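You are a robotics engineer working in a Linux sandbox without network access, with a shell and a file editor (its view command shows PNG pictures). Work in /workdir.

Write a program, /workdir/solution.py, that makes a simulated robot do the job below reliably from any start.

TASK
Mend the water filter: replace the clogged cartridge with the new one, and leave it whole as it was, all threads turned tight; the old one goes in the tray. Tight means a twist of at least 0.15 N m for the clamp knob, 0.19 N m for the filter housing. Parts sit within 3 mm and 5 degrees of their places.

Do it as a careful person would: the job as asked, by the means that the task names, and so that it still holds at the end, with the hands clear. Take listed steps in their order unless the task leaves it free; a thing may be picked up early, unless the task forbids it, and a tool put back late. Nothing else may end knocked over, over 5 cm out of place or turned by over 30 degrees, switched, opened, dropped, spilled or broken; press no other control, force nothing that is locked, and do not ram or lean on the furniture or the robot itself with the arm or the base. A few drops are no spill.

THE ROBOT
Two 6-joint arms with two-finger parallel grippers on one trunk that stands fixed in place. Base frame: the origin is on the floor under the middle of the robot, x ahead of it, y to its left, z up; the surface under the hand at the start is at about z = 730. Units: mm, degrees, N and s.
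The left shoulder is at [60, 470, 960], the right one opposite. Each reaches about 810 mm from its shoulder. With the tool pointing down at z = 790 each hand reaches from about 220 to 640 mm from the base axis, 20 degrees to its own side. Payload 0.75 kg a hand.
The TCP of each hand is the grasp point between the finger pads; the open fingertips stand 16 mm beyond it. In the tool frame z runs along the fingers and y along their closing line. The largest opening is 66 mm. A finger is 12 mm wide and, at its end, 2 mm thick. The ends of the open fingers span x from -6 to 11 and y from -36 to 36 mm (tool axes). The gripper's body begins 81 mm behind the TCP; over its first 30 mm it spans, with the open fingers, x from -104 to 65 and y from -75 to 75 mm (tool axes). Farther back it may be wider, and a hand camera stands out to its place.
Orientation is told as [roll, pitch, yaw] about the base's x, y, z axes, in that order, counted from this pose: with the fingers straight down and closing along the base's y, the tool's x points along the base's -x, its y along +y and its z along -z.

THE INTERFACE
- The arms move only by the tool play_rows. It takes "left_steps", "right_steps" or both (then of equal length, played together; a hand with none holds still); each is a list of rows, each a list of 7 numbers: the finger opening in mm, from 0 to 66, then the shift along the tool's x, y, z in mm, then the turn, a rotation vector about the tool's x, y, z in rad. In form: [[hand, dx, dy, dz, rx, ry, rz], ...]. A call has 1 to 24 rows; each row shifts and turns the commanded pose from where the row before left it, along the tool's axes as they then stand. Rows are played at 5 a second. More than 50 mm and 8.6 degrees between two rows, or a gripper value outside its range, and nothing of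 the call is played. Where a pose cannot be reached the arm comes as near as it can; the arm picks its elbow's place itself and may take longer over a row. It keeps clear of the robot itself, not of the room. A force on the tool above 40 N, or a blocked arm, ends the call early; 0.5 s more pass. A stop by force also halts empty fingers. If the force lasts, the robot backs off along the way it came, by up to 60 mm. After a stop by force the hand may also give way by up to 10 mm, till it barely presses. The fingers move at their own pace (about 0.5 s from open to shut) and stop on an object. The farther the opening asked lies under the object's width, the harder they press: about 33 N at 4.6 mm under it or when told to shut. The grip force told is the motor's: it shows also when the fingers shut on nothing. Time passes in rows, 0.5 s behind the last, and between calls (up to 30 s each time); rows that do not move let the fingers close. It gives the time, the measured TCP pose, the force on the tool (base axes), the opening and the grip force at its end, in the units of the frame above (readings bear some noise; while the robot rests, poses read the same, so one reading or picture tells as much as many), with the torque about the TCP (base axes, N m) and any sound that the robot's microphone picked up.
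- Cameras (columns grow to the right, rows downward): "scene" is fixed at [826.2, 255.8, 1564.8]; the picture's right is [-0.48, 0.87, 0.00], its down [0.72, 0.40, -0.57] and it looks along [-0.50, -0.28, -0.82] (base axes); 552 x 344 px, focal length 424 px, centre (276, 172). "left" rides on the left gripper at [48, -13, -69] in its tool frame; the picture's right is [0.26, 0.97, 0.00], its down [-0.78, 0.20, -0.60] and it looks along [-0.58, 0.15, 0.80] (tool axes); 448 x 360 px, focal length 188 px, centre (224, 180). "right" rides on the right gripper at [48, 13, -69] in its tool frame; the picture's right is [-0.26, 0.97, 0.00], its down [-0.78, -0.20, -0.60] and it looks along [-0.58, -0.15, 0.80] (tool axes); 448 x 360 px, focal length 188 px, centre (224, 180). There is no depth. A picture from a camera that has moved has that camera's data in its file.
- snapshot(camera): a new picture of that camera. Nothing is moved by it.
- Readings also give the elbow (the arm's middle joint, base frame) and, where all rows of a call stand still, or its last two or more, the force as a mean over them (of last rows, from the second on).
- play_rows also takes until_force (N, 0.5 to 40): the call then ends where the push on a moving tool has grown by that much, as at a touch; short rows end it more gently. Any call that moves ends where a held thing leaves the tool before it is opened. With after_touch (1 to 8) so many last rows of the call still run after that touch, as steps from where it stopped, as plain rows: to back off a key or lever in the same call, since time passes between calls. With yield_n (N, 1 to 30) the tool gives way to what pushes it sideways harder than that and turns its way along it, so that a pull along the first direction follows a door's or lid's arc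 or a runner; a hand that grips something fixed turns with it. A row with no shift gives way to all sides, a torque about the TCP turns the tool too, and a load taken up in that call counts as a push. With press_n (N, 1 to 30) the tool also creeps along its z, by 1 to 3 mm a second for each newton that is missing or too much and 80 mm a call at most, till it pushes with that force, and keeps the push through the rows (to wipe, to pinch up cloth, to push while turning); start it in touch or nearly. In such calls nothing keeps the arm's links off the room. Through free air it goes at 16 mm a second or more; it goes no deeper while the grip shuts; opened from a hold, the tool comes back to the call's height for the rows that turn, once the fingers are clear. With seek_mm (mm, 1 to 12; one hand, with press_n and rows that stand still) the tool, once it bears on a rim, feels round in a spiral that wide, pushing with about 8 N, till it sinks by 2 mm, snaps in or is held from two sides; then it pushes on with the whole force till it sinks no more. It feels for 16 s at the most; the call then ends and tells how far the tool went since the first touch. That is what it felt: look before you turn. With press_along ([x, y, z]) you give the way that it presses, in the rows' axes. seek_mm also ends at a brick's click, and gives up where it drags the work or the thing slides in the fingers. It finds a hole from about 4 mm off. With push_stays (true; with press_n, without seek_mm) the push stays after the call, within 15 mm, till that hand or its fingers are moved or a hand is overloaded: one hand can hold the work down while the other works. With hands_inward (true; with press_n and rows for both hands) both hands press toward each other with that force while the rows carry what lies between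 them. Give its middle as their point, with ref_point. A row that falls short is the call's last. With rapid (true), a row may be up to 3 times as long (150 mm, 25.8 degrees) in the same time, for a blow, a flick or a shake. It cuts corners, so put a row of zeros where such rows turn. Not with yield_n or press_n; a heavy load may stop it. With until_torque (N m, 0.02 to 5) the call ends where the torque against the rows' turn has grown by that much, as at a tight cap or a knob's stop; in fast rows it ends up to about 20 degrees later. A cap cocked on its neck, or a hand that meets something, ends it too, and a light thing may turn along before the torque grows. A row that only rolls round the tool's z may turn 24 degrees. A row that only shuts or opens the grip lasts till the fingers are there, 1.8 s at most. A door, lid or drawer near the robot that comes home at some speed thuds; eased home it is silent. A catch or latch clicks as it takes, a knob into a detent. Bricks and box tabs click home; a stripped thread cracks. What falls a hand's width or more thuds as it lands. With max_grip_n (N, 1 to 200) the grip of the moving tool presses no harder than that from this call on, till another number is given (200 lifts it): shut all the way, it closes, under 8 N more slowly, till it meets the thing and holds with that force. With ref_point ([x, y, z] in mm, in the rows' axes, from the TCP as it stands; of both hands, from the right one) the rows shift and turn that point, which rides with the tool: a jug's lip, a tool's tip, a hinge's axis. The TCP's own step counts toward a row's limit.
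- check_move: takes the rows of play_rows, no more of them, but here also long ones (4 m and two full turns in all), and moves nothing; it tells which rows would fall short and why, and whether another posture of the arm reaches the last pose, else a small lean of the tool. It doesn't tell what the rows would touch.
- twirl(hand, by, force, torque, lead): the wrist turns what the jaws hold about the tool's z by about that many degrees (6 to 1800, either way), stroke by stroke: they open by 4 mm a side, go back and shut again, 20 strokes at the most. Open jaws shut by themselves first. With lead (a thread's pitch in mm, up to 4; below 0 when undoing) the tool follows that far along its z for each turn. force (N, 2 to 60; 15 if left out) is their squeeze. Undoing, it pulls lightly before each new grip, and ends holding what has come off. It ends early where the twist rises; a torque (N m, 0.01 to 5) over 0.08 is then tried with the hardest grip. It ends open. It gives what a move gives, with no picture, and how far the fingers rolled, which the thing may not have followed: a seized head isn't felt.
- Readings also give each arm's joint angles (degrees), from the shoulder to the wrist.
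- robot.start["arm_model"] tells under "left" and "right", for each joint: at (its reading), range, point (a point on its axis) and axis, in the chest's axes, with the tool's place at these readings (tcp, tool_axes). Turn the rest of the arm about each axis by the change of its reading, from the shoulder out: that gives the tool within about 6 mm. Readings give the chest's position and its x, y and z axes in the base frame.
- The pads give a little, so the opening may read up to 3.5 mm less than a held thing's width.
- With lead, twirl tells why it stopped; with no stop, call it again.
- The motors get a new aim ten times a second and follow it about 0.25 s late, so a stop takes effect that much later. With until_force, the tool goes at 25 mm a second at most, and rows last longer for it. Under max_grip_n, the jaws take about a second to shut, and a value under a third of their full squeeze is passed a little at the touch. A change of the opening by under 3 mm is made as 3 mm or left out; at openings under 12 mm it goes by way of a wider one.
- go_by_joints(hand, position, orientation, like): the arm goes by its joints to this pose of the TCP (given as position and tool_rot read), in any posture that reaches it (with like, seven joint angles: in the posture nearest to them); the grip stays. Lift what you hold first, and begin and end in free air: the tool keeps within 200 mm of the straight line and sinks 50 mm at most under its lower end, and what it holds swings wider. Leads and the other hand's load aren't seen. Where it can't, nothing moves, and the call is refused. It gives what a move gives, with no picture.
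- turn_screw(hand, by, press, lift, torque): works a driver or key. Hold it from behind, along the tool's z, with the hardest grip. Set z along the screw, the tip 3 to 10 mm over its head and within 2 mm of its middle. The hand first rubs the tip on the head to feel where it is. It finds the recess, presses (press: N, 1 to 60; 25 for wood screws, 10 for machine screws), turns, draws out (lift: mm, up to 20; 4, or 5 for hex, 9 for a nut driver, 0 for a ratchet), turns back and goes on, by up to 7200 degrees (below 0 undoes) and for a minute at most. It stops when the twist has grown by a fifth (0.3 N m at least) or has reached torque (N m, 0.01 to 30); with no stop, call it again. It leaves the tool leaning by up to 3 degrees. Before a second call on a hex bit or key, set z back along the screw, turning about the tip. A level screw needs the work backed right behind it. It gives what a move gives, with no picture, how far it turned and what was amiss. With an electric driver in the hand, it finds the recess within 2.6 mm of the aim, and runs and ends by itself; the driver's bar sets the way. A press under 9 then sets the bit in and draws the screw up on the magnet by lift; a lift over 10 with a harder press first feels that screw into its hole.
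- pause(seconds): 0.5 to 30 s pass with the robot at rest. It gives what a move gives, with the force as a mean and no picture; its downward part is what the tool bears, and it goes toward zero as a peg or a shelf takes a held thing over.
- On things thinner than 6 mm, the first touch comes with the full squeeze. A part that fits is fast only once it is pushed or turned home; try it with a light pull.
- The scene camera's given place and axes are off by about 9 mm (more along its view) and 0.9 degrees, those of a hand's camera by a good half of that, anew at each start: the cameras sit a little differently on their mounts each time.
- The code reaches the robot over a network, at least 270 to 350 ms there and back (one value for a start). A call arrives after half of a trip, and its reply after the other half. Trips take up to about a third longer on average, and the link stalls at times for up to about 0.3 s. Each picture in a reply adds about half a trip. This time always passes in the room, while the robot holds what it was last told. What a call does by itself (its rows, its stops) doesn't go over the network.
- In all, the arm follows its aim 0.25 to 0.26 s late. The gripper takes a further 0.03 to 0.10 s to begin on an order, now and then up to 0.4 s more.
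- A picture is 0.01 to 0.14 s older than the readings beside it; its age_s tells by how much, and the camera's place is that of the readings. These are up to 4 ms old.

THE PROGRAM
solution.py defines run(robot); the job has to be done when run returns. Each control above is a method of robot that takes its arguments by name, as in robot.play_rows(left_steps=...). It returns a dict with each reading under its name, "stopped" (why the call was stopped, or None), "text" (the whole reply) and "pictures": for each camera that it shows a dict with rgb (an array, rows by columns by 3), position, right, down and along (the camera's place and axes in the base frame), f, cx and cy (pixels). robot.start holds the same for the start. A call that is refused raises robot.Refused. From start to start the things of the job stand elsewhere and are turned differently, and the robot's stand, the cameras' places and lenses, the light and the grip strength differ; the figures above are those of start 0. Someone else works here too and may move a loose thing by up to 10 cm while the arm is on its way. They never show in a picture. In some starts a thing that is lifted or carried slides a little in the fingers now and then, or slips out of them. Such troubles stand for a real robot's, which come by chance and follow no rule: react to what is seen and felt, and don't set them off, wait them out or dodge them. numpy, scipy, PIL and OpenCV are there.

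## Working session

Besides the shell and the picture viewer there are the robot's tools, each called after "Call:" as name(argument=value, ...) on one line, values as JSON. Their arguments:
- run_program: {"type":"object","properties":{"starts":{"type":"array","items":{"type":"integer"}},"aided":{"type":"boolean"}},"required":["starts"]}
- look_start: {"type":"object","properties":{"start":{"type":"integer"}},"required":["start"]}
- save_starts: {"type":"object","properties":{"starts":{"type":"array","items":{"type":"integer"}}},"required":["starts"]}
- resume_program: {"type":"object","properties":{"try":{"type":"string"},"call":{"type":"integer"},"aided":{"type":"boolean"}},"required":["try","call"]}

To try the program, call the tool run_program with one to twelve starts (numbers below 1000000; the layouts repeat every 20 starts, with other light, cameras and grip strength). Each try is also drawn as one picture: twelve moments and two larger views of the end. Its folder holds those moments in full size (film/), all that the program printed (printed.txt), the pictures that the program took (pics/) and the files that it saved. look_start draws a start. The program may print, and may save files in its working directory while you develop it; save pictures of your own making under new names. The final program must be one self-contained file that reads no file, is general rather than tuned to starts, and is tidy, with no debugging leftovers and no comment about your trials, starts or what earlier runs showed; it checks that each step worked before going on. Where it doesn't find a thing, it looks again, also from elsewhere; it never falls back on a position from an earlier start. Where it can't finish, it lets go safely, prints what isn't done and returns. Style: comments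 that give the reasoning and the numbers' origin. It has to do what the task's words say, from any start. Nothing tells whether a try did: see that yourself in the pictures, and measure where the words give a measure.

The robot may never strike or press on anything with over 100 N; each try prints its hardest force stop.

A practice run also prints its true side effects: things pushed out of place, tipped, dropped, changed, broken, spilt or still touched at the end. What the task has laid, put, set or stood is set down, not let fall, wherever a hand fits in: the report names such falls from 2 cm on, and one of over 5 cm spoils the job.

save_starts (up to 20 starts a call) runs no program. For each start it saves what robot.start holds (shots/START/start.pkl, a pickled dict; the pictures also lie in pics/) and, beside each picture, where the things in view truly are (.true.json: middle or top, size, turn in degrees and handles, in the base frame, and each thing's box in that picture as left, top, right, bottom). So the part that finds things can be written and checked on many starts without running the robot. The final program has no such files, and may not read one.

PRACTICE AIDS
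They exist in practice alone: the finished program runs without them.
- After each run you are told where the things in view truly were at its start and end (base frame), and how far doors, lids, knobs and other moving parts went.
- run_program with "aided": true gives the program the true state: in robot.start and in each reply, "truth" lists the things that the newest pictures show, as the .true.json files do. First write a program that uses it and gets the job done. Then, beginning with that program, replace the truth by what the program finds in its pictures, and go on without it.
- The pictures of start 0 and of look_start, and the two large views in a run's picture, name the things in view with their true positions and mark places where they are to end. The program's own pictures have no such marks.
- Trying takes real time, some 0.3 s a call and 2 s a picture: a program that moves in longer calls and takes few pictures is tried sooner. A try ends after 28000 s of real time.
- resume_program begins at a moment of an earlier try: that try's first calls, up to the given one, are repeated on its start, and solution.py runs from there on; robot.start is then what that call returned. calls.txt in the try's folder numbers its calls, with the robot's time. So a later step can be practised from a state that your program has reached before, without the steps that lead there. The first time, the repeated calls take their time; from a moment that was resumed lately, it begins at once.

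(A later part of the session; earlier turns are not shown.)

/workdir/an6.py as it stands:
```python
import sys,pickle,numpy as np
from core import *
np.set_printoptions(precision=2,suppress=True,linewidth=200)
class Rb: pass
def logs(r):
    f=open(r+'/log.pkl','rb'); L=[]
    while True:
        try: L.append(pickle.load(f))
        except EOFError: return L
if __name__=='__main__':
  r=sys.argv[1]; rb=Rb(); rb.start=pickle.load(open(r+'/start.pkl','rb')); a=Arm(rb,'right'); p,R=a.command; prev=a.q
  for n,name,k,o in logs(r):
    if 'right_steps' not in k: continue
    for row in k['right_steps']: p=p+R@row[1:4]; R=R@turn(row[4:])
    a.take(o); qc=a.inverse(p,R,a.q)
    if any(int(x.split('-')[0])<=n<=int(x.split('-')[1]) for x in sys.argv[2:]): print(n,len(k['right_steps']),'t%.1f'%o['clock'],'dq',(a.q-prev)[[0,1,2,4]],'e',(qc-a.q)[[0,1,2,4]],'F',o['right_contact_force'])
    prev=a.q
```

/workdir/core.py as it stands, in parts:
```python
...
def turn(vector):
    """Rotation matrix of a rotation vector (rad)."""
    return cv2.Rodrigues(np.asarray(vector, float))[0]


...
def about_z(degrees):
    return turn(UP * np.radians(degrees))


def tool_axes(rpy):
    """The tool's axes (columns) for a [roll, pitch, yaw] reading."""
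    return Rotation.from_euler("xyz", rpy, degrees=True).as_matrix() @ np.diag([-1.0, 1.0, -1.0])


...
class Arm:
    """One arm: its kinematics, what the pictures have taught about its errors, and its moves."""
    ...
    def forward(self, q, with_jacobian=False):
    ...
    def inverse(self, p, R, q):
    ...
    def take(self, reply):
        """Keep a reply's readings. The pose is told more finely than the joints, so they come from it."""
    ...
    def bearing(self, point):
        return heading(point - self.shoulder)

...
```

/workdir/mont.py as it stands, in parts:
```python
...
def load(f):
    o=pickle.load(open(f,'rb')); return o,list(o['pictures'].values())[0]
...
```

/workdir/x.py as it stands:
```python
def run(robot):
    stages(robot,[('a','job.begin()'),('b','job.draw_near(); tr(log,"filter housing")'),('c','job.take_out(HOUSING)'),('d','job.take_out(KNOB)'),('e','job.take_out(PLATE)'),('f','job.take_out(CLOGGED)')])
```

```bash
cd /workdir; cut -c1-215 runs/015_start4/out.txt | awk 'NR<=62 || /=====|STATE|hold|creep|undo/' | head -120
```

```text
===== a job.begin()
3 survey left mount 0.98 [465.5 -18.5   6. ]
5 confirm True 218 [-0.26, -0.14, -1.38, 0.46, 0.82, 2.95, 493.6, -20.17, -0.51]
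7 confirm True 229 [-0.23, -0.16, -1.41, 0.48, 0.7, 2.73, 493.18, -21.4, -0.64]
9 confirm True 206 [-0.01, -0.15, -1.44, 0.26, 1.06, 4.19, 494.73, -21.64, -0.3]
   clogged [np.float64(0.0), np.float64(0.5555555555555556), np.float64(0.6666666666666666)]
13 survey right mount 0.99 [484. -20.   0.]
15 confirm True 307 [0.48, -0.05, -2.29, 1.85, -1.0, 5.82, 487.43, -34.38, 0.04]
17 confirm True 272 [0.57, -0.13, -2.1, 1.73, -1.63, 6.01, 487.45, -34.38, 0.67]
19 confirm True 358 [0.77, -0.29, -2.04, 1.49, -1.82, 6.66, 488.46, -32.34, 0.8]
   clogged [np.float64(0.4444444444444444), np.float64(0.2222222222222222), np.float64(0.0)]
STATE a call 19 t 44.5
===== b job.draw_near(); tr(log,"filter housing")
22 look True 295 [0.75, -0.28, -2.0, 1.33, -1.43, 6.28, 489.81, -32.99, 0.56]
   creep to 875.7 worst [2.9 1.8 6.1 3.1] [[0.2, 0.4, 1.1, 2.9], [0.6, 0.4, 0.9, 3.1], [0.8, 0.0, 0.7, 1.8]] [-0.04, -1.18, 0.74, 0.15, -0.75, -0.14]
39 slide r p [480.3 -42.9 873.5] r [  0.5 -16.   43.7] F [13.3 23.1 -2.5] T [-0.49, -0.13, 0.31] w 55.4 g 32.7  
40 slide r p [475.  -63.  873.8] r [  0.7 -15.9  44. ] F [10.4 24.8 -2.6] T [-0.45, -0.13, 0.31] w 55.4 g 32.1  
41 slide r p [476.  -91.2 873.9] r [  1.  -15.9  43. ] F [ 7.1 18.7 -2.6] T [-0.1, -0.16, 0.2] w 55.2 g 32.1  
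42 slide r p [ 475.3 -114.5  874.1] r [  1.1 -15.7  43.1] F [ 8.1 21.7 -2.8] T [-0.49, -0.03, 0.1] w 55.2 g 31.2  
43 slide r p [ 478.2 -144.   874.3] r [  1.2 -15.5  42.9] F [ 7.4 18.3 -2.1] T [-0.23, 0.2, 0.18] w 55.2 g 31.8  
47 look True 270 [0.64, -0.16, -2.04, 1.39, -1.41, 5.26, 477.39, -143.67, 0.03]
   TRUE filter housing [479.0, -138.0, 824.0] -90.0 0
   TRUE filter housing [478.0, -238.0, 824.0] -90.0 0
STATE b call 48 t 82.9
===== c job.take_out(HOUSING)
52 look True 241 [0.44, -0.08, -2.33, 0.75, -0.83, 4.99, 476.88, -144.94, -0.45]
   creep to 874.3 worst [3.6 1.3 3.4 3.6] [[-2.3, 0.4, -0.8, 2.1], [0.1, -0.9, 0.4, 0.2], [-1.1, 0.3, -0.7, 3.3]] [-0.04, -0.75, 0.34, -0.07, -0.19, -0.04]
69 undo 1 r p [ 471.7 -142.4  877.6] r [  -0.    -0.7 -177. ] F [-5.  -1.4  4.5] T [0.19, -0.27, -0.11] w 54.9 g 32.9  
72 look True 166 [0.2, -0.62, -2.5, 1.29, -0.59, -0.27, 473.33, -143.69, 0.72]
   off [ 2.5 -0.8 -0.7]
   creep to 878.1 worst [0.9 1.2 2.6 2.7] [[0.3, 1.2, -1.6, 2.7], [-0.6, -0.2, -1.7, 0.1], [-0.6, 0.2, -0.2, 2.7]] [-0.21, -0.97, 0.61, 0.12, -0.46, -0.19]
81 undo 2 r p [ 469.1 -142.   880.5] r [   0.3   -0.6 -177. ] F [-7.2 -2.3 -1.5] T [-0.28, -0.24, -0.06] w 56.6 g 32.9  
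84 look True 192 [0.19, -0.62, -2.47, 1.35, -0.62, -0.64, 469.0, -143.18, 2.38]
   off [ 2.6 -0.8 -0. ]
   creep to 881.1 worst [1.  1.  2.1 2.4] [[-0.2, -1.0, -0.3, -0.2], [-1.0, -0.5, -2.1, 1.5], [0.5, 0.2, -0.3, 1.7]] [-0.13, -1.2, 0.65, 0.16, -0.44, -0.26]
93 undo 3 r p [ 469.  -141.9  883.8] r [  -0.1   -0.  -176.7] F [0.9 0.4 0.7] T [0.18, -0.24, -0.06] w 56.3 g 32.8  
96 look True 169 [0.19, -0.61, -2.46, 1.38, -0.64, -0.8, 468.35, -142.99, 2.53]
   off [-1.   0.7 -0.7]
98 undo 4 r p [ 469.9 -142.6  886.4] r [  -0.1    0.1 -175.7] F [-0.9 -1.6 -3.2] T [0.23, -0.35, -0.03] w 55.2 g 32.4  
   creep to 898.8 worst [0.2 0.4 0.6 5.8] [[0.2, -0.1, -0.6, -5.5], [0.2, 0.1, -0.3, -5.3], [0.0, 0.4, -0.2, -5.8]] [-0.06, -1.25, 0.63, -0.03, -0.35, -0.27]
   creep to 986.6 worst [0.9 1.2 2.8 5.6] [[0.1, -1.2, 0.4, -4.3], [-0.2, 0.4, -1.1, -4.7], [0.5, 0.7, 1.6, -4.7]] [-0.14, -1.32, 0.95, -0.08, -0.35, -0.26]
   hold housing share 0.59 [0.75, 0.04, -0.07] tilt [0.1 0.1 0. ]
   creep blocked at 839.0 [[2.3, 0.1, 0.6, 0.2], [-2.4, 0.8, -1.1, 2.8], [1.3, 0.8, 0.5, 0.9], [0.7, 0.1, 1.1, 17.2]] [-0.41, -0.63, 0.18, -0.24, 0.04, -0.37]
STATE c call 146 t 226.5
===== d job.take_out(KNOB)
152 look True 219 [0.18, -0.59, -2.48, 1.34, -0.61, -0.98, 468.39, -143.08, 2.59]
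   creep to 869.8 worst [2.2 1.3 3.8 3.9] [[-0.2, -0.2, -0.1, 2.4], [1.0, -0.3, 0.4, 2.6], [1.4, -0.0, 0.8, 2.7]] [-0.23, -1.0, 0.42, 0.01, -0.21, -0.36]
164 undo 1 r p [ 470.6 -141.9  872.8] r [  -0.     0.4 -176.7] F [1.4 1.2 1.2] T [-0.05, 0.24, -0.06] w 25.8 g 33.0  
167 look True 202 [0.19, -0.61, -2.51, 1.38, -0.61, -1.21, 468.33, -143.22, 2.6]
   off [1.  1.1 1.8]
169 undo 2 r p [ 470.2 -141.9  872.7] r [  -0.1    0.4 -176.5] F [-3.3 -1.4 -1. ] T [0.18, -0.18, -0.08] w 25.8 g 33.1  
172 look True 204 [0.18, -0.61, -2.54, 1.41, -0.61, -1.26, 468.44, -143.47, 2.59]
   off [1.1 1.4 2.5]
174 undo 3 r p [ 470.3 -142.   874. ] r [   0.1    0.3 -176.1] F [-1.7 -1.3 -3.3] T [-0.03, 0.0, -0.07] w 25.8 g 33.6  
177 look True 202 [0.19, -0.61, -2.57, 1.42, -0.61, -1.31, 468.39, -143.72, 2.58]
   off [1.1 1.4 2.4]
179 undo 4 r p [ 470.4 -142.3  874.8] r [  -0.     0.2 -176.4] F [-2.4 -1.2  0. ] T [0.24, -0.27, -0.08] w 25.8 g 33.3  
182 look True 201 [0.19, -0.61, -2.59, 1.44, -0.61, -1.45, 468.33, -143.83, 2.56]
   off [0.9 1.3 3.8]
   creep to 870.9 worst [1.5 0.9 3.8 2.9] [[-1.0, -0.1, -2.2, 1.7], [1.5, -0.6, 3.8, -0.8], [-0.9, 0.4, -1.4, 2.2]] [-0.14, -1.0, 0.74, 0.03, -0.58, -0.6]
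192 undo 5 r p [ 461.7 -141.3  871.8] r [   0.2   -0.7 -176.4] F [-0.9  2.1  5. ] T [-0.27, 0.12, -0.06] w 25.8 g 33.4  
195 look True 205 [0.19, -0.61, -2.6, 1.46, -0.6, -1.47, 462.17, -143.18, 4.66]
   creep to 874.8 worst [2.4 0.9 2.6 3.1] [[-1.0, 0.4, -0.2, 2.2], [-1.2, 0.4, -0.5, 3.1], [2.4, 0.3, 1.8, 0.9]] [-0.24, -0.89, 1.09, -0.03, -0.88, -0.73]
205 undo 6 r p [ 464.4 -141.4  876.4] r [  -0.3    0.2 -176.3] F [ 0.2  0.  -3.5] T [-0.32, 0.01, -0.05] w 25.5 g 32.9  
   creep to 872.4 worst [3.1 1.3 3.4 2.8] [[-0.7, 0.2, 0.3, 2.6], [-1.4, -0.0, 0.0, 2.8], [-1.7, 0.1, -1.4, 1.7]] [-0.15, -0.96, 1.09, -0.04, -1.15, -0.89]
217 undo 7 r p [ 456.1 -141.3  873.3] r [   0.4   -1.1 -176. ] F [-6.3 -1.5  1.5] T [-0.01, -0.06, -0.05] w 24.9 g 32.9  
   creep to 876.6 worst [4.2 0.2 3.4 2.7] [[4.2, -0.2, 3.4, 0.0], [-1.4, 0.2, -0.3, 1.8], [1.6, 0.0, 1.9, 0.2]] [-0.18, -0.82, 1.13, 0.02, -0.92, -1.03]
229 undo 8 r p [ 456.6 -141.7  877.2] r [  -0.1    0.2 -175.7] F [ 0.4 -0.1 -0.8] T [0.18, -0.19, -0.06] w 24.6 g 32.6  
   creep to 888.7 worst [0.6 1.1 1.7 3.8] [[-0.4, 0.7, -0.4, -3.5], [-0.6, -1.1, 1.5, -2.8], [0.4, 0.1, 1.6, -3.8]] [-0.14, -0.72, 1.29, -0.01, -1.22, -1.19]
   creep to 885.1 worst [1.1 0.7 1.9 1.3] [[-1.1, 0.7, -1.9, -1.3]] [-0.19, -0.7, 1.11, 0.05, -1.1, -1.13]
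   hold clamp knob share 0.58 [-0.39, -0.18, 3.21] tilt [-0.1 -0.1 -0. ]
   creep blocked at 744.3 [[-1.4, -0.5, 1.1, 2.7], [1.2, -0.3, 1.6, 2.5], [0.8, -0.1, 0.7, 5.9], [2.2, -0.1, 3.3, 15.7]] [-0.42, 0.1, 0.73, 0.49, -0.98, -1.47]
STATE d call 251 t 400.3
===== e job.take_out(PLATE)
   creep blocked at 858.5 [[0.8, 0.7, 1.7, 0.9], [-1.6, -0.0, -2.6, 1.9], [0.3, -0.5, 0.3, -0.1], [-0.3, -0.4, -1.4, 11.5]] [-0.19, -0.73, 1.21, 0.11, -1.17, -1.03]
   creep to 867.5 worst [1.  0.7 2.1 4.6] [[-1.0, 0.7, -2.1, -3.6], [0.6, -0.1, -0.4, -4.3], [0.7, 0.3, -1.5, -4.6]] [-0.25, -0.93, 1.32, 0.13, -1.11, -1.09]
   creep to 890.9 worst [1.2 1.  3.  4.4] [[0.1, -0.6, -2.1, -2.1], [1.0, -0.6, -0.1, -3.8], [-0.7, -1.0, -0.1, -1.3]] [-0.11, -1.1, 1.41, -0.01, -1.27, -1.02]
   hold seal plate share 0.48 [-0.39, -0.13, 1.22] tilt [-0.4 -0.1 -0. ]
   creep blocked at 750.2 [[-1.2, -0.3, 0.2, 1.8], [1.9, -0.2, 1.0, 3.1], [-0.1, -0.3, 0.1, 6.8], [0.1, -0.4, 2.8, 15.7]] [-0.14, -0.56, 1.37, 0.32, -1.35, -1.14]
STATE e call 293 t 457.1
===== f job.take_out(CLOGGED)
   creep to 826.1 worst [3.  1.  2.1 3.6] [[-0.9, -0.7, -0.8, 1.8], [-0.7, -0.6, -0.3, 2.2], [-0.7, -0.4, 0.1, 2.4]] [-0.11, -0.76, 1.04, 0.04, -1.16, -0.93]
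   creep to 836.6 worst [1.4 0.4 1.4 4.9] [[-1.4, 0.3, -1.1, -2.8], [-0.4, 0.0, -0.4, -4.5], [0.6, 0.3, -1.4, -4.9]] [-0.15, -0.89, 1.05, 0.11, -1.19, -0.94]
   creep to 930.0 worst [3.  0.9 3.  5.1] [[0.9, 0.4, -0.4, -4.1], [1.0, -0.1, -1.5, -3.0], [0.6, -0.1, -2.0, -4.5]] [-0.04, -0.97, 1.31, -0.09, -0.8, -0.98]
   hold clogged cartridge share 0.77 [-0.05, -0.16, 0.35] tilt [-0.7 -0.4 -0. ]
   creep blocked at 792.8 [[-0.7, -2.0, -0.5, 2.6], [-1.0, -1.0, -1.1, 2.3], [2.6, -0.7, 3.1, 0.7], [-0.1, -0.7, 1.2, 12.2]] [0.15, -1.4, 2.26, 0.23, -1.72, -0.69]
STATE f call 368 t 549.9
```

```bash
cd /workdir; cat > an12.py <<'E'
from an6 import *
r=sys.argv[1]; rb=Rb(); rb.start=pickle.load(open(r+'/start.pkl','rb')); a=Arm(rb,'right'); p,R=a.command
lo,hi=int(sys.argv[2]),int(sys.argv[3])
for n,name,k,o in logs(r):
    if 'right_steps' not in k: continue
    for row in k['right_steps']: p=p+R@row[1:4]; R=R@turn(row[4:])
    a.take(o); qc=a.inverse(p,R,a.q); pm,Rm=a.forward(a.q); B=about_z(a.bearing(pm)).T
    if lo<=n<=hi: print(n,len(k['right_steps']),'t%.0f'%o['clock'],'w%.0f'%a.width,'p',np.round(B@(pm-a.shoulder),1),'c-m',np.round(B@(p-pm),1),'e',np.round(qc-a.q,2),'F',np.round(B@o['right_contact_force']),[l[:50] for l in o['text'].split('\n') if not l.startswith(('left','right_','chest','clock','right joints'))] or '')
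E
python3 an12.py runs/015_start4 160 206
```

```text
160 1 t247 w42 p [526.3   0.  -87.9] c-m [-3.5 -1.3 -6.2] e [-0.14  0.14  0.99 -0.01 -0.49 -0.63] F [-0. -1.  3.] 
161 1 t248 w42 p [526.8  -0.  -90.3] c-m [-4.4 -2.6 -6.8] e [-0.38  0.1   1.16  0.25 -0.47 -0.53] F [1. 0. 3.] 
162 1 t249 w42 p [527.5  -0.  -88.4] c-m [-0.6 -2.   5.2] e [-0.2  -0.97  0.75 -0.05 -0.48 -0.33] F [-7.  0. -2.] 
163 1 t251 w26 p [527.8  -0.  -88.1] c-m [-0.9 -2.   4.9] e [-0.2  -1.03  0.91 -0.05 -0.59 -0.33] F [-2.  1.  0.] 
164 16 t255 w26 p [527.9  -0.  -87.3] c-m [-1.  -1.8  4.9] e [-0.18 -1.08  1.   -0.04 -0.67 -0.84] F [2. 0. 1.] 
165 1 t256 w42 p [527.8  -0.  -87.5] c-m [-0.9 -1.8  5.1] e [-0.18 -1.09  0.98 -0.05 -0.67 -0.23] F [ 8. -1.  1.] 
166 16 t260 w42 p [527.5  -0.  -88.5] c-m [-0.7 -1.4  6.1] e [-0.16 -1.01  0.64  0.03 -0.28 -0.62] F [-5. -1. -2.] 
168 1 t262 w26 p [527.6   0.  -88.2] c-m [-0.7 -1.9  5.8] e [-0.18 -1.04  0.75 -0.05 -0.42 -0.62] F [-7.  1. -0.] 
169 16 t266 w26 p [527.5   0.  -87.3] c-m [-0.7 -2.2  5.7] e [-0.19 -1.03  0.74 -0.13 -0.41 -1.04] F [-3.  1. -1.] 
170 1 t267 w42 p [527.5  -0.  -87.2] c-m [-0.7 -2.2  5.6] e [-0.19 -1.03  0.77 -0.14 -0.46 -0.53] F [-4.  1. -2.] 
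171 16 t271 w42 p [527.9  -0.  -87. ] c-m [-1.1 -1.2  5.4] e [-0.14 -1.07  0.88  0.02 -0.49 -0.4 ] F [-1.  1. -1.] 
173 1 t273 w26 p [527.9   0.  -86.9] c-m [-1.  -1.8  5.3] e [-0.17 -1.09  0.94 -0.06 -0.58 -0.41] F [-3.  0.  1.] 
174 16 t277 w26 p [527.6   0.  -85.9] c-m [-0.8 -2.1  5.1] e [-0.21 -1.07  0.93 -0.05 -0.64 -0.99] F [-2.  0. -3.] 
175 1 t278 w42 p [528.2  -0.  -84.6] c-m [-1.4 -1.8  3.8] e [-0.14 -1.09  1.22 -0.14 -0.87 -0.5 ] F [-6. -0. -2.] 
176 16 t282 w42 p [527.7  -0.  -86.3] c-m [-0.9 -1.3  5.5] e [-0.15 -1.03  0.79  0.02 -0.43 -0.48] F [-4.  0. -1.] 
178 1 t284 w26 p [527.6  -0.  -86.1] c-m [-0.8 -1.9  5.3] e [-0.18 -1.05  0.86 -0.06 -0.54 -0.48] F [-5.  1. -0.] 
179 16 t288 w26 p [527.6  -0.  -85.1] c-m [-0.8 -2.   5.1] e [-0.14 -1.07  0.93 -0.19 -0.65 -1.14] F [-3.  1.  0.] 
180 1 t289 w42 p [527.7   0.  -85.6] c-m [-0.9 -1.8  5.6] e [-0.15 -1.09  0.86 -0.14 -0.5  -0.76] F [8. 0. 2.] 
181 16 t293 w42 p [527.7  -0.  -84.3] c-m [-0.9 -1.6  4.3] e [-0.17 -1.06  1.09  0.   -0.84 -0.67] F [-6.  0. -2.] 
183 4 t295 w42 p [527.6   0.  -70.4] c-m [ 0.4 -1.8 15.4] e [-0.17 -2.05  0.67 -0.05 -0.37 -0.69] F [-1.  1. -4.] 
184 1 t296 w42 p [524.7  -0.  -73.3] c-m [-1.  -0.6 12.8] e [-0.   -2.21  1.46 -0.17 -0.97 -0.94] F [10. -0. -1.] 
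185 1 t297 w42 p [524.7  -0.  -76.9] c-m [-3.7 -0.4 -7.2] e [-0.02 -0.04  1.5  -0.07 -1.04 -0.69] F [-4.  0.  1.] 
186 1 t298 w42 p [524.7   0.  -78.1] c-m [-3.6  0.2 -8.5] e [ 0.02  0.02  1.66  0.01 -1.32 -0.46] F [ 2. -0.  3.] 
187 1 t299 w42 p [524.2  -0.  -84. ] c-m [-2.9 -0.6 -5.8] e [-0.02  0.09  0.98 -0.12 -0.6  -1.04] F [-0. -0.  2.] 
188 1 t300 w42 p [526.6  -0.  -80.8] c-m [-1.4 -0.1 -5.2] e [-0.01  0.08  0.87  0.   -0.86 -0.89] F [-10.  -0.  -1.] 
189 1 t301 w42 p [524.2  -0.  -88.8] c-m [-3.1 -0.2 -6.9] e [-0.07  0.25  0.92  0.14 -0.57 -0.66] F [ 3. -1.  2.] 
190 1 t302 w42 p [523.8  -0.  -88.8] c-m [ 0.2 -1.5  5.4] e [-0.16 -1.02  0.78  0.   -0.73 -0.62] F [-3.  0. -2.] 
191 1 t304 w26 p [524.7   0.  -88.6] c-m [-0.7  0.5  5.2] e [ 0.04 -0.99  0.77  0.06 -0.47 -0.73] F [ 4. -1. -0.] 
192 16 t308 w26 p [521.6   0.  -87.9] c-m [ 2.3 -7.1  5.3] e [-0.65 -1.05  0.85 -0.29 -1.45 -1.3 ] F [1. 2. 5.] 
193 1 t309 w42 p [523.1   0.  -86.9] c-m [ 0.8 -2.3  4.3] e [-0.22 -0.99  0.94 -0.07 -1.16 -0.92] F [-2.  1. -1.] 
194 16 t313 w42 p [524.2  -0.  -87.3] c-m [-0.3 -1.5  4.7] e [-0.2  -0.94  0.78  0.11 -0.63 -0.86] F [-4.  0. -2.] 
196 5 t315 w42 p [524.4  -0.  -69.6] c-m [-0.9  0.3 13.7] e [ 0.03 -2.1   1.08  0.02 -0.54 -0.48] F [ 7. -0. -4.] 
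197 1 t316 w42 p [519.9   0.  -71.7] c-m [-3.4 -0.8  9.8] e [-0.05 -2.12  1.85 -0.09 -0.88 -0.79] F [ 8. -0. -1.] 
198 1 t317 w42 p [519.1  -0.  -77. ] c-m [-3.1 -1.6 -8.6] e [-0.14  0.27  1.21 -0.09 -0.95 -0.72] F [ 3. -1.  3.] 
199 1 t318 w42 p [522.4  -0.  -75.5] c-m [-0.1 -3.5 -6.4] e [-0.33  0.31  0.72 -0.12 -1.13 -0.54] F [-9. -1.  1.] 
200 1 t319 w42 p [519.8  -0.  -81.2] c-m [ -4.   -3.4 -10.4] e [-0.37  0.34  1.47 -0.02 -1.11 -1.03] F [ 0. -0.  2.] 
201 1 t320 w42 p [519.6   0.  -84.3] c-m [ -3.5  -2.9 -10. ] e [-0.4   0.41  1.28  0.2  -1.04 -1.09] F [1. 0. 3.] 
202 1 t321 w42 p [523.2   0.  -84.8] c-m [-0.8 -3.1 -6.3] e [-0.31  0.13  1.02 -0.07 -1.32 -0.85] F [-9.  0.  1.] 
203 1 t322 w42 p [524.  -0. -84.] c-m [-1.9 -2.2  1.8] e [-0.23 -0.9   1.28 -0.   -0.91 -0.74] F [ 4. -0.  0.] 
204 1 t324 w26 p [523.9   0.  -84. ] c-m [-1.8 -2.4  1.8] e [-0.24 -0.82  1.13 -0.06 -0.76 -0.71] F [5. 1. 2.] 
205 16 t328 w26 p [523.6   0.  -83.2] c-m [-1.5 -2.   1.8] e [-0.26 -0.87  1.21  0.1  -0.94 -1.23] F [ 0. -0. -4.] 
206 1 t329 w42 p [523.6   0.  -83.1] c-m [-1.5 -1.7  1.7] e [-0.22 -0.87  1.23  0.1  -0.96 -1.1 ] F [ 1.  0. -0.] 
```

```bash
cd /workdir; cat > an13.py <<'E'
from an6 import *
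r=sys.argv[1]; rb=Rb(); rb.start=pickle.load(open(r+'/start.pkl','rb')); a=Arm(rb,'right'); L=[x for x in logs(r) if 'right_steps' in x[2]]
Q=[]
for n,name,k,o in L: a.take(o); Q.append(a.q)
def test(tag,f):
    p,R=a.forward(a.inverse(np.array(rb.start['right_position']),tool_axes(rb.start['right_tool_rot']),a.q0)); E=[]
    for (n,name,k,o),q in zip(L,Q):
        for row in k['right_steps']: p,R=f(p,R,np.array(row[1:4]),np.array(row[4:]))
        try: E.append(a.inverse(p,R,q)-q)
        except Exception: E.append(np.full(6,np.nan))
    E=np.array(E); print('%-12s'%tag,*[np.round(np.nanmean(x,0),1) for x in np.array_split(E,4)])
test('plain',lambda p,R,d,w:(p+R@d,R@turn(w)))
for nd in (1,2): test('d%d'%nd,lambda p,R,d,w:(p+R@np.round(d,nd),R@turn(w)))
for nw in (3,4): test('w%d'%nw,lambda p,R,d,w:(p+R@d,R@turn(np.round(w,nw))))
test('after',lambda p,R,d,w:(p+R@turn(w)@d,R@turn(w)))
test('half',lambda p,R,d,w:(p+R@turn(w/2)@d,R@turn(w)))
for o in ('xyz','XYZ'): test(o,lambda p,R,d,w:(p+R@d,R@Rotation.from_euler(o,w).as_matrix()))
for t in (.05,.2,.5): test('dropd%g'%t,lambda p,R,d,w:(p+R@d*(np.linalg.norm(d)>t),R@turn(w)))
for t in (.001,.003): test('dropw%g'%t,lambda p,R,d,w:(p+R@d,R@turn(w*(np.linalg.norm(w)>t))))
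E
python3 an13.py runs/015_start4
```

```text
plain        [-0.2 -0.9  0.7 -0.1 -0.5 -0.1] [-0.2 -0.9  0.5 -0.1 -0.3 -0.5] [-0.2 -0.6  1.1  0.1 -1.1 -1.1] [-0.1 -0.9  1.4  0.1 -1.2 -1. ]
d1           [-0.1 -0.7  0.3 -0.1 -0.3 -0. ] [-0.  -0.6 -0.  -0.1 -0.1 -0.3] [-0.1 -0.6  0.2  0.  -0.2 -0.9] [ 0.  -0.9  0.4  0.1 -0.3 -0.8]
d2           [-0.2 -1.   0.8 -0.1 -0.5 -0.1] [-0.2 -0.9  0.6 -0.1 -0.3 -0.5] [-0.2 -0.5  1.2  0.1 -1.2 -1.1] [-0.1 -0.9  1.4  0.1 -1.3 -1. ]
w3           [-0.3 -0.8  0.5  0.6 -0.2 -0.5] [-0.2 -0.6  0.2  0.9  0.   0.3] [-0.  -0.4  0.9  1.3 -1.   1.6] [-0.2 -0.6  0.5  1.4 -0.9  2.1]
w4           [-0.2 -1.   0.8 -0.1 -0.5 -0.1] [-0.2 -1.   0.6 -0.1 -0.4 -0.4] [-0.2 -0.6  1.2  0.1 -1.2 -0.8] [-0.1 -1.   1.4  0.1 -1.4 -0.7]
after        [ 0.3 -4.   4.9 -0.1 -1.7  0.3] [ 1.1 -8.7 11.2 -0.1 -3.2  0.6] [ 1.6 -9.6 13.7  0.1 -4.7  0.6] [  2.1 -13.4  18.9   0.2  -6.4   1. ]
half         [ 0.  -2.5  2.9 -0.1 -1.1  0.1] [ 0.4 -4.9  6.1 -0.1 -1.9  0. ] [ 0.7 -5.2  7.8  0.1 -3.1 -0.3] [ 1.  -7.4 10.8  0.2 -4.2 -0.1]
xyz          [-0.4 -0.8  0.6  0.5 -0.2 -0.4] [-0.6 -0.7  0.3  0.9  0.1 -1.1] [-0.5 -0.6  1.   1.2 -0.8 -1.6] [-0.3 -1.   1.2  1.3 -0.9 -1.4]
XYZ          [-0.  -1.   0.9 -0.6 -0.7  0.2] [ 0.2 -1.1  0.8 -1.1 -0.7  0.1] [ 0.  -0.6  1.3 -1.1 -1.4 -0.5] [ 0.2 -0.9  1.5 -1.  -1.5 -0.5]
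dropd0.05    [-0.2 -0.9  0.7 -0.1 -0.5 -0.1] [-0.2 -0.9  0.5 -0.1 -0.3 -0.5] [-0.2 -0.6  1.1  0.1 -1.1 -1.1] [-0.1 -0.9  1.3  0.1 -1.2 -1. ]
dropd0.2     [-0.2 -0.9  0.6 -0.1 -0.4 -0.1] [-0.2 -0.8  0.4 -0.1 -0.3 -0.5] [-0.2 -0.   1.3  0.1 -1.8 -1.1] [-0.  -0.4  1.5  0.1 -2.  -1. ]
dropd0.5     [-0.1 -0.2 -0.3 -0.1 -0.2 -0. ] [-0.   0.5  0.5 -0.1 -1.6 -0.4] [-0.1  1.4  0.9  0.1 -2.9 -1. ] [ 0.   1.1  0.9  0.2 -2.9 -0.9]
dropw0.001   [-0.4 -0.7  0.3  0.4 -0.  -0.6] [-0.5 -0.5 -0.1  0.4  0.3 -1. ] [-0.5 -0.3  0.6  0.4 -0.5 -1.3] [-0.3 -0.8  1.   0.3 -0.8 -0.7]
dropw0.003   [-0.4 -0.7  0.3  0.3  0.  -0.6] [-0.5 -1.1  0.5  0.7 -0.3 -1.8] [-0.3 -1.4  1.7  0.8 -1.5 -2.6] [ 0.1 -2.3  2.4  0.5 -1.9 -2. ]
```

```bash
cd /workdir && ls && wc -l core.py job.py dev.py x.py
```

```text
__pycache__
an1.py
an10.py
an11.py
an12.py
an13.py
an2.py
an3.py
an4.py
an5.py
an6.py
an7.py
an8.py
an9.py
core.py
core_old.py
dev.py
e1.py
e10.py
e11.py
e2.py
e3.py
e4.py
e5.py
e6.py
e7.py
e8.py
e9.py
e_common.py
job.py
kin.py
lib0.py
mk.sh
mont.py
ov.py
pics
runs
shots
solution.py
start0
tmp
vis0.py
x.py
  669 core.py
  273 job.py
   60 dev.py
    2 x.py
 1004 total
```

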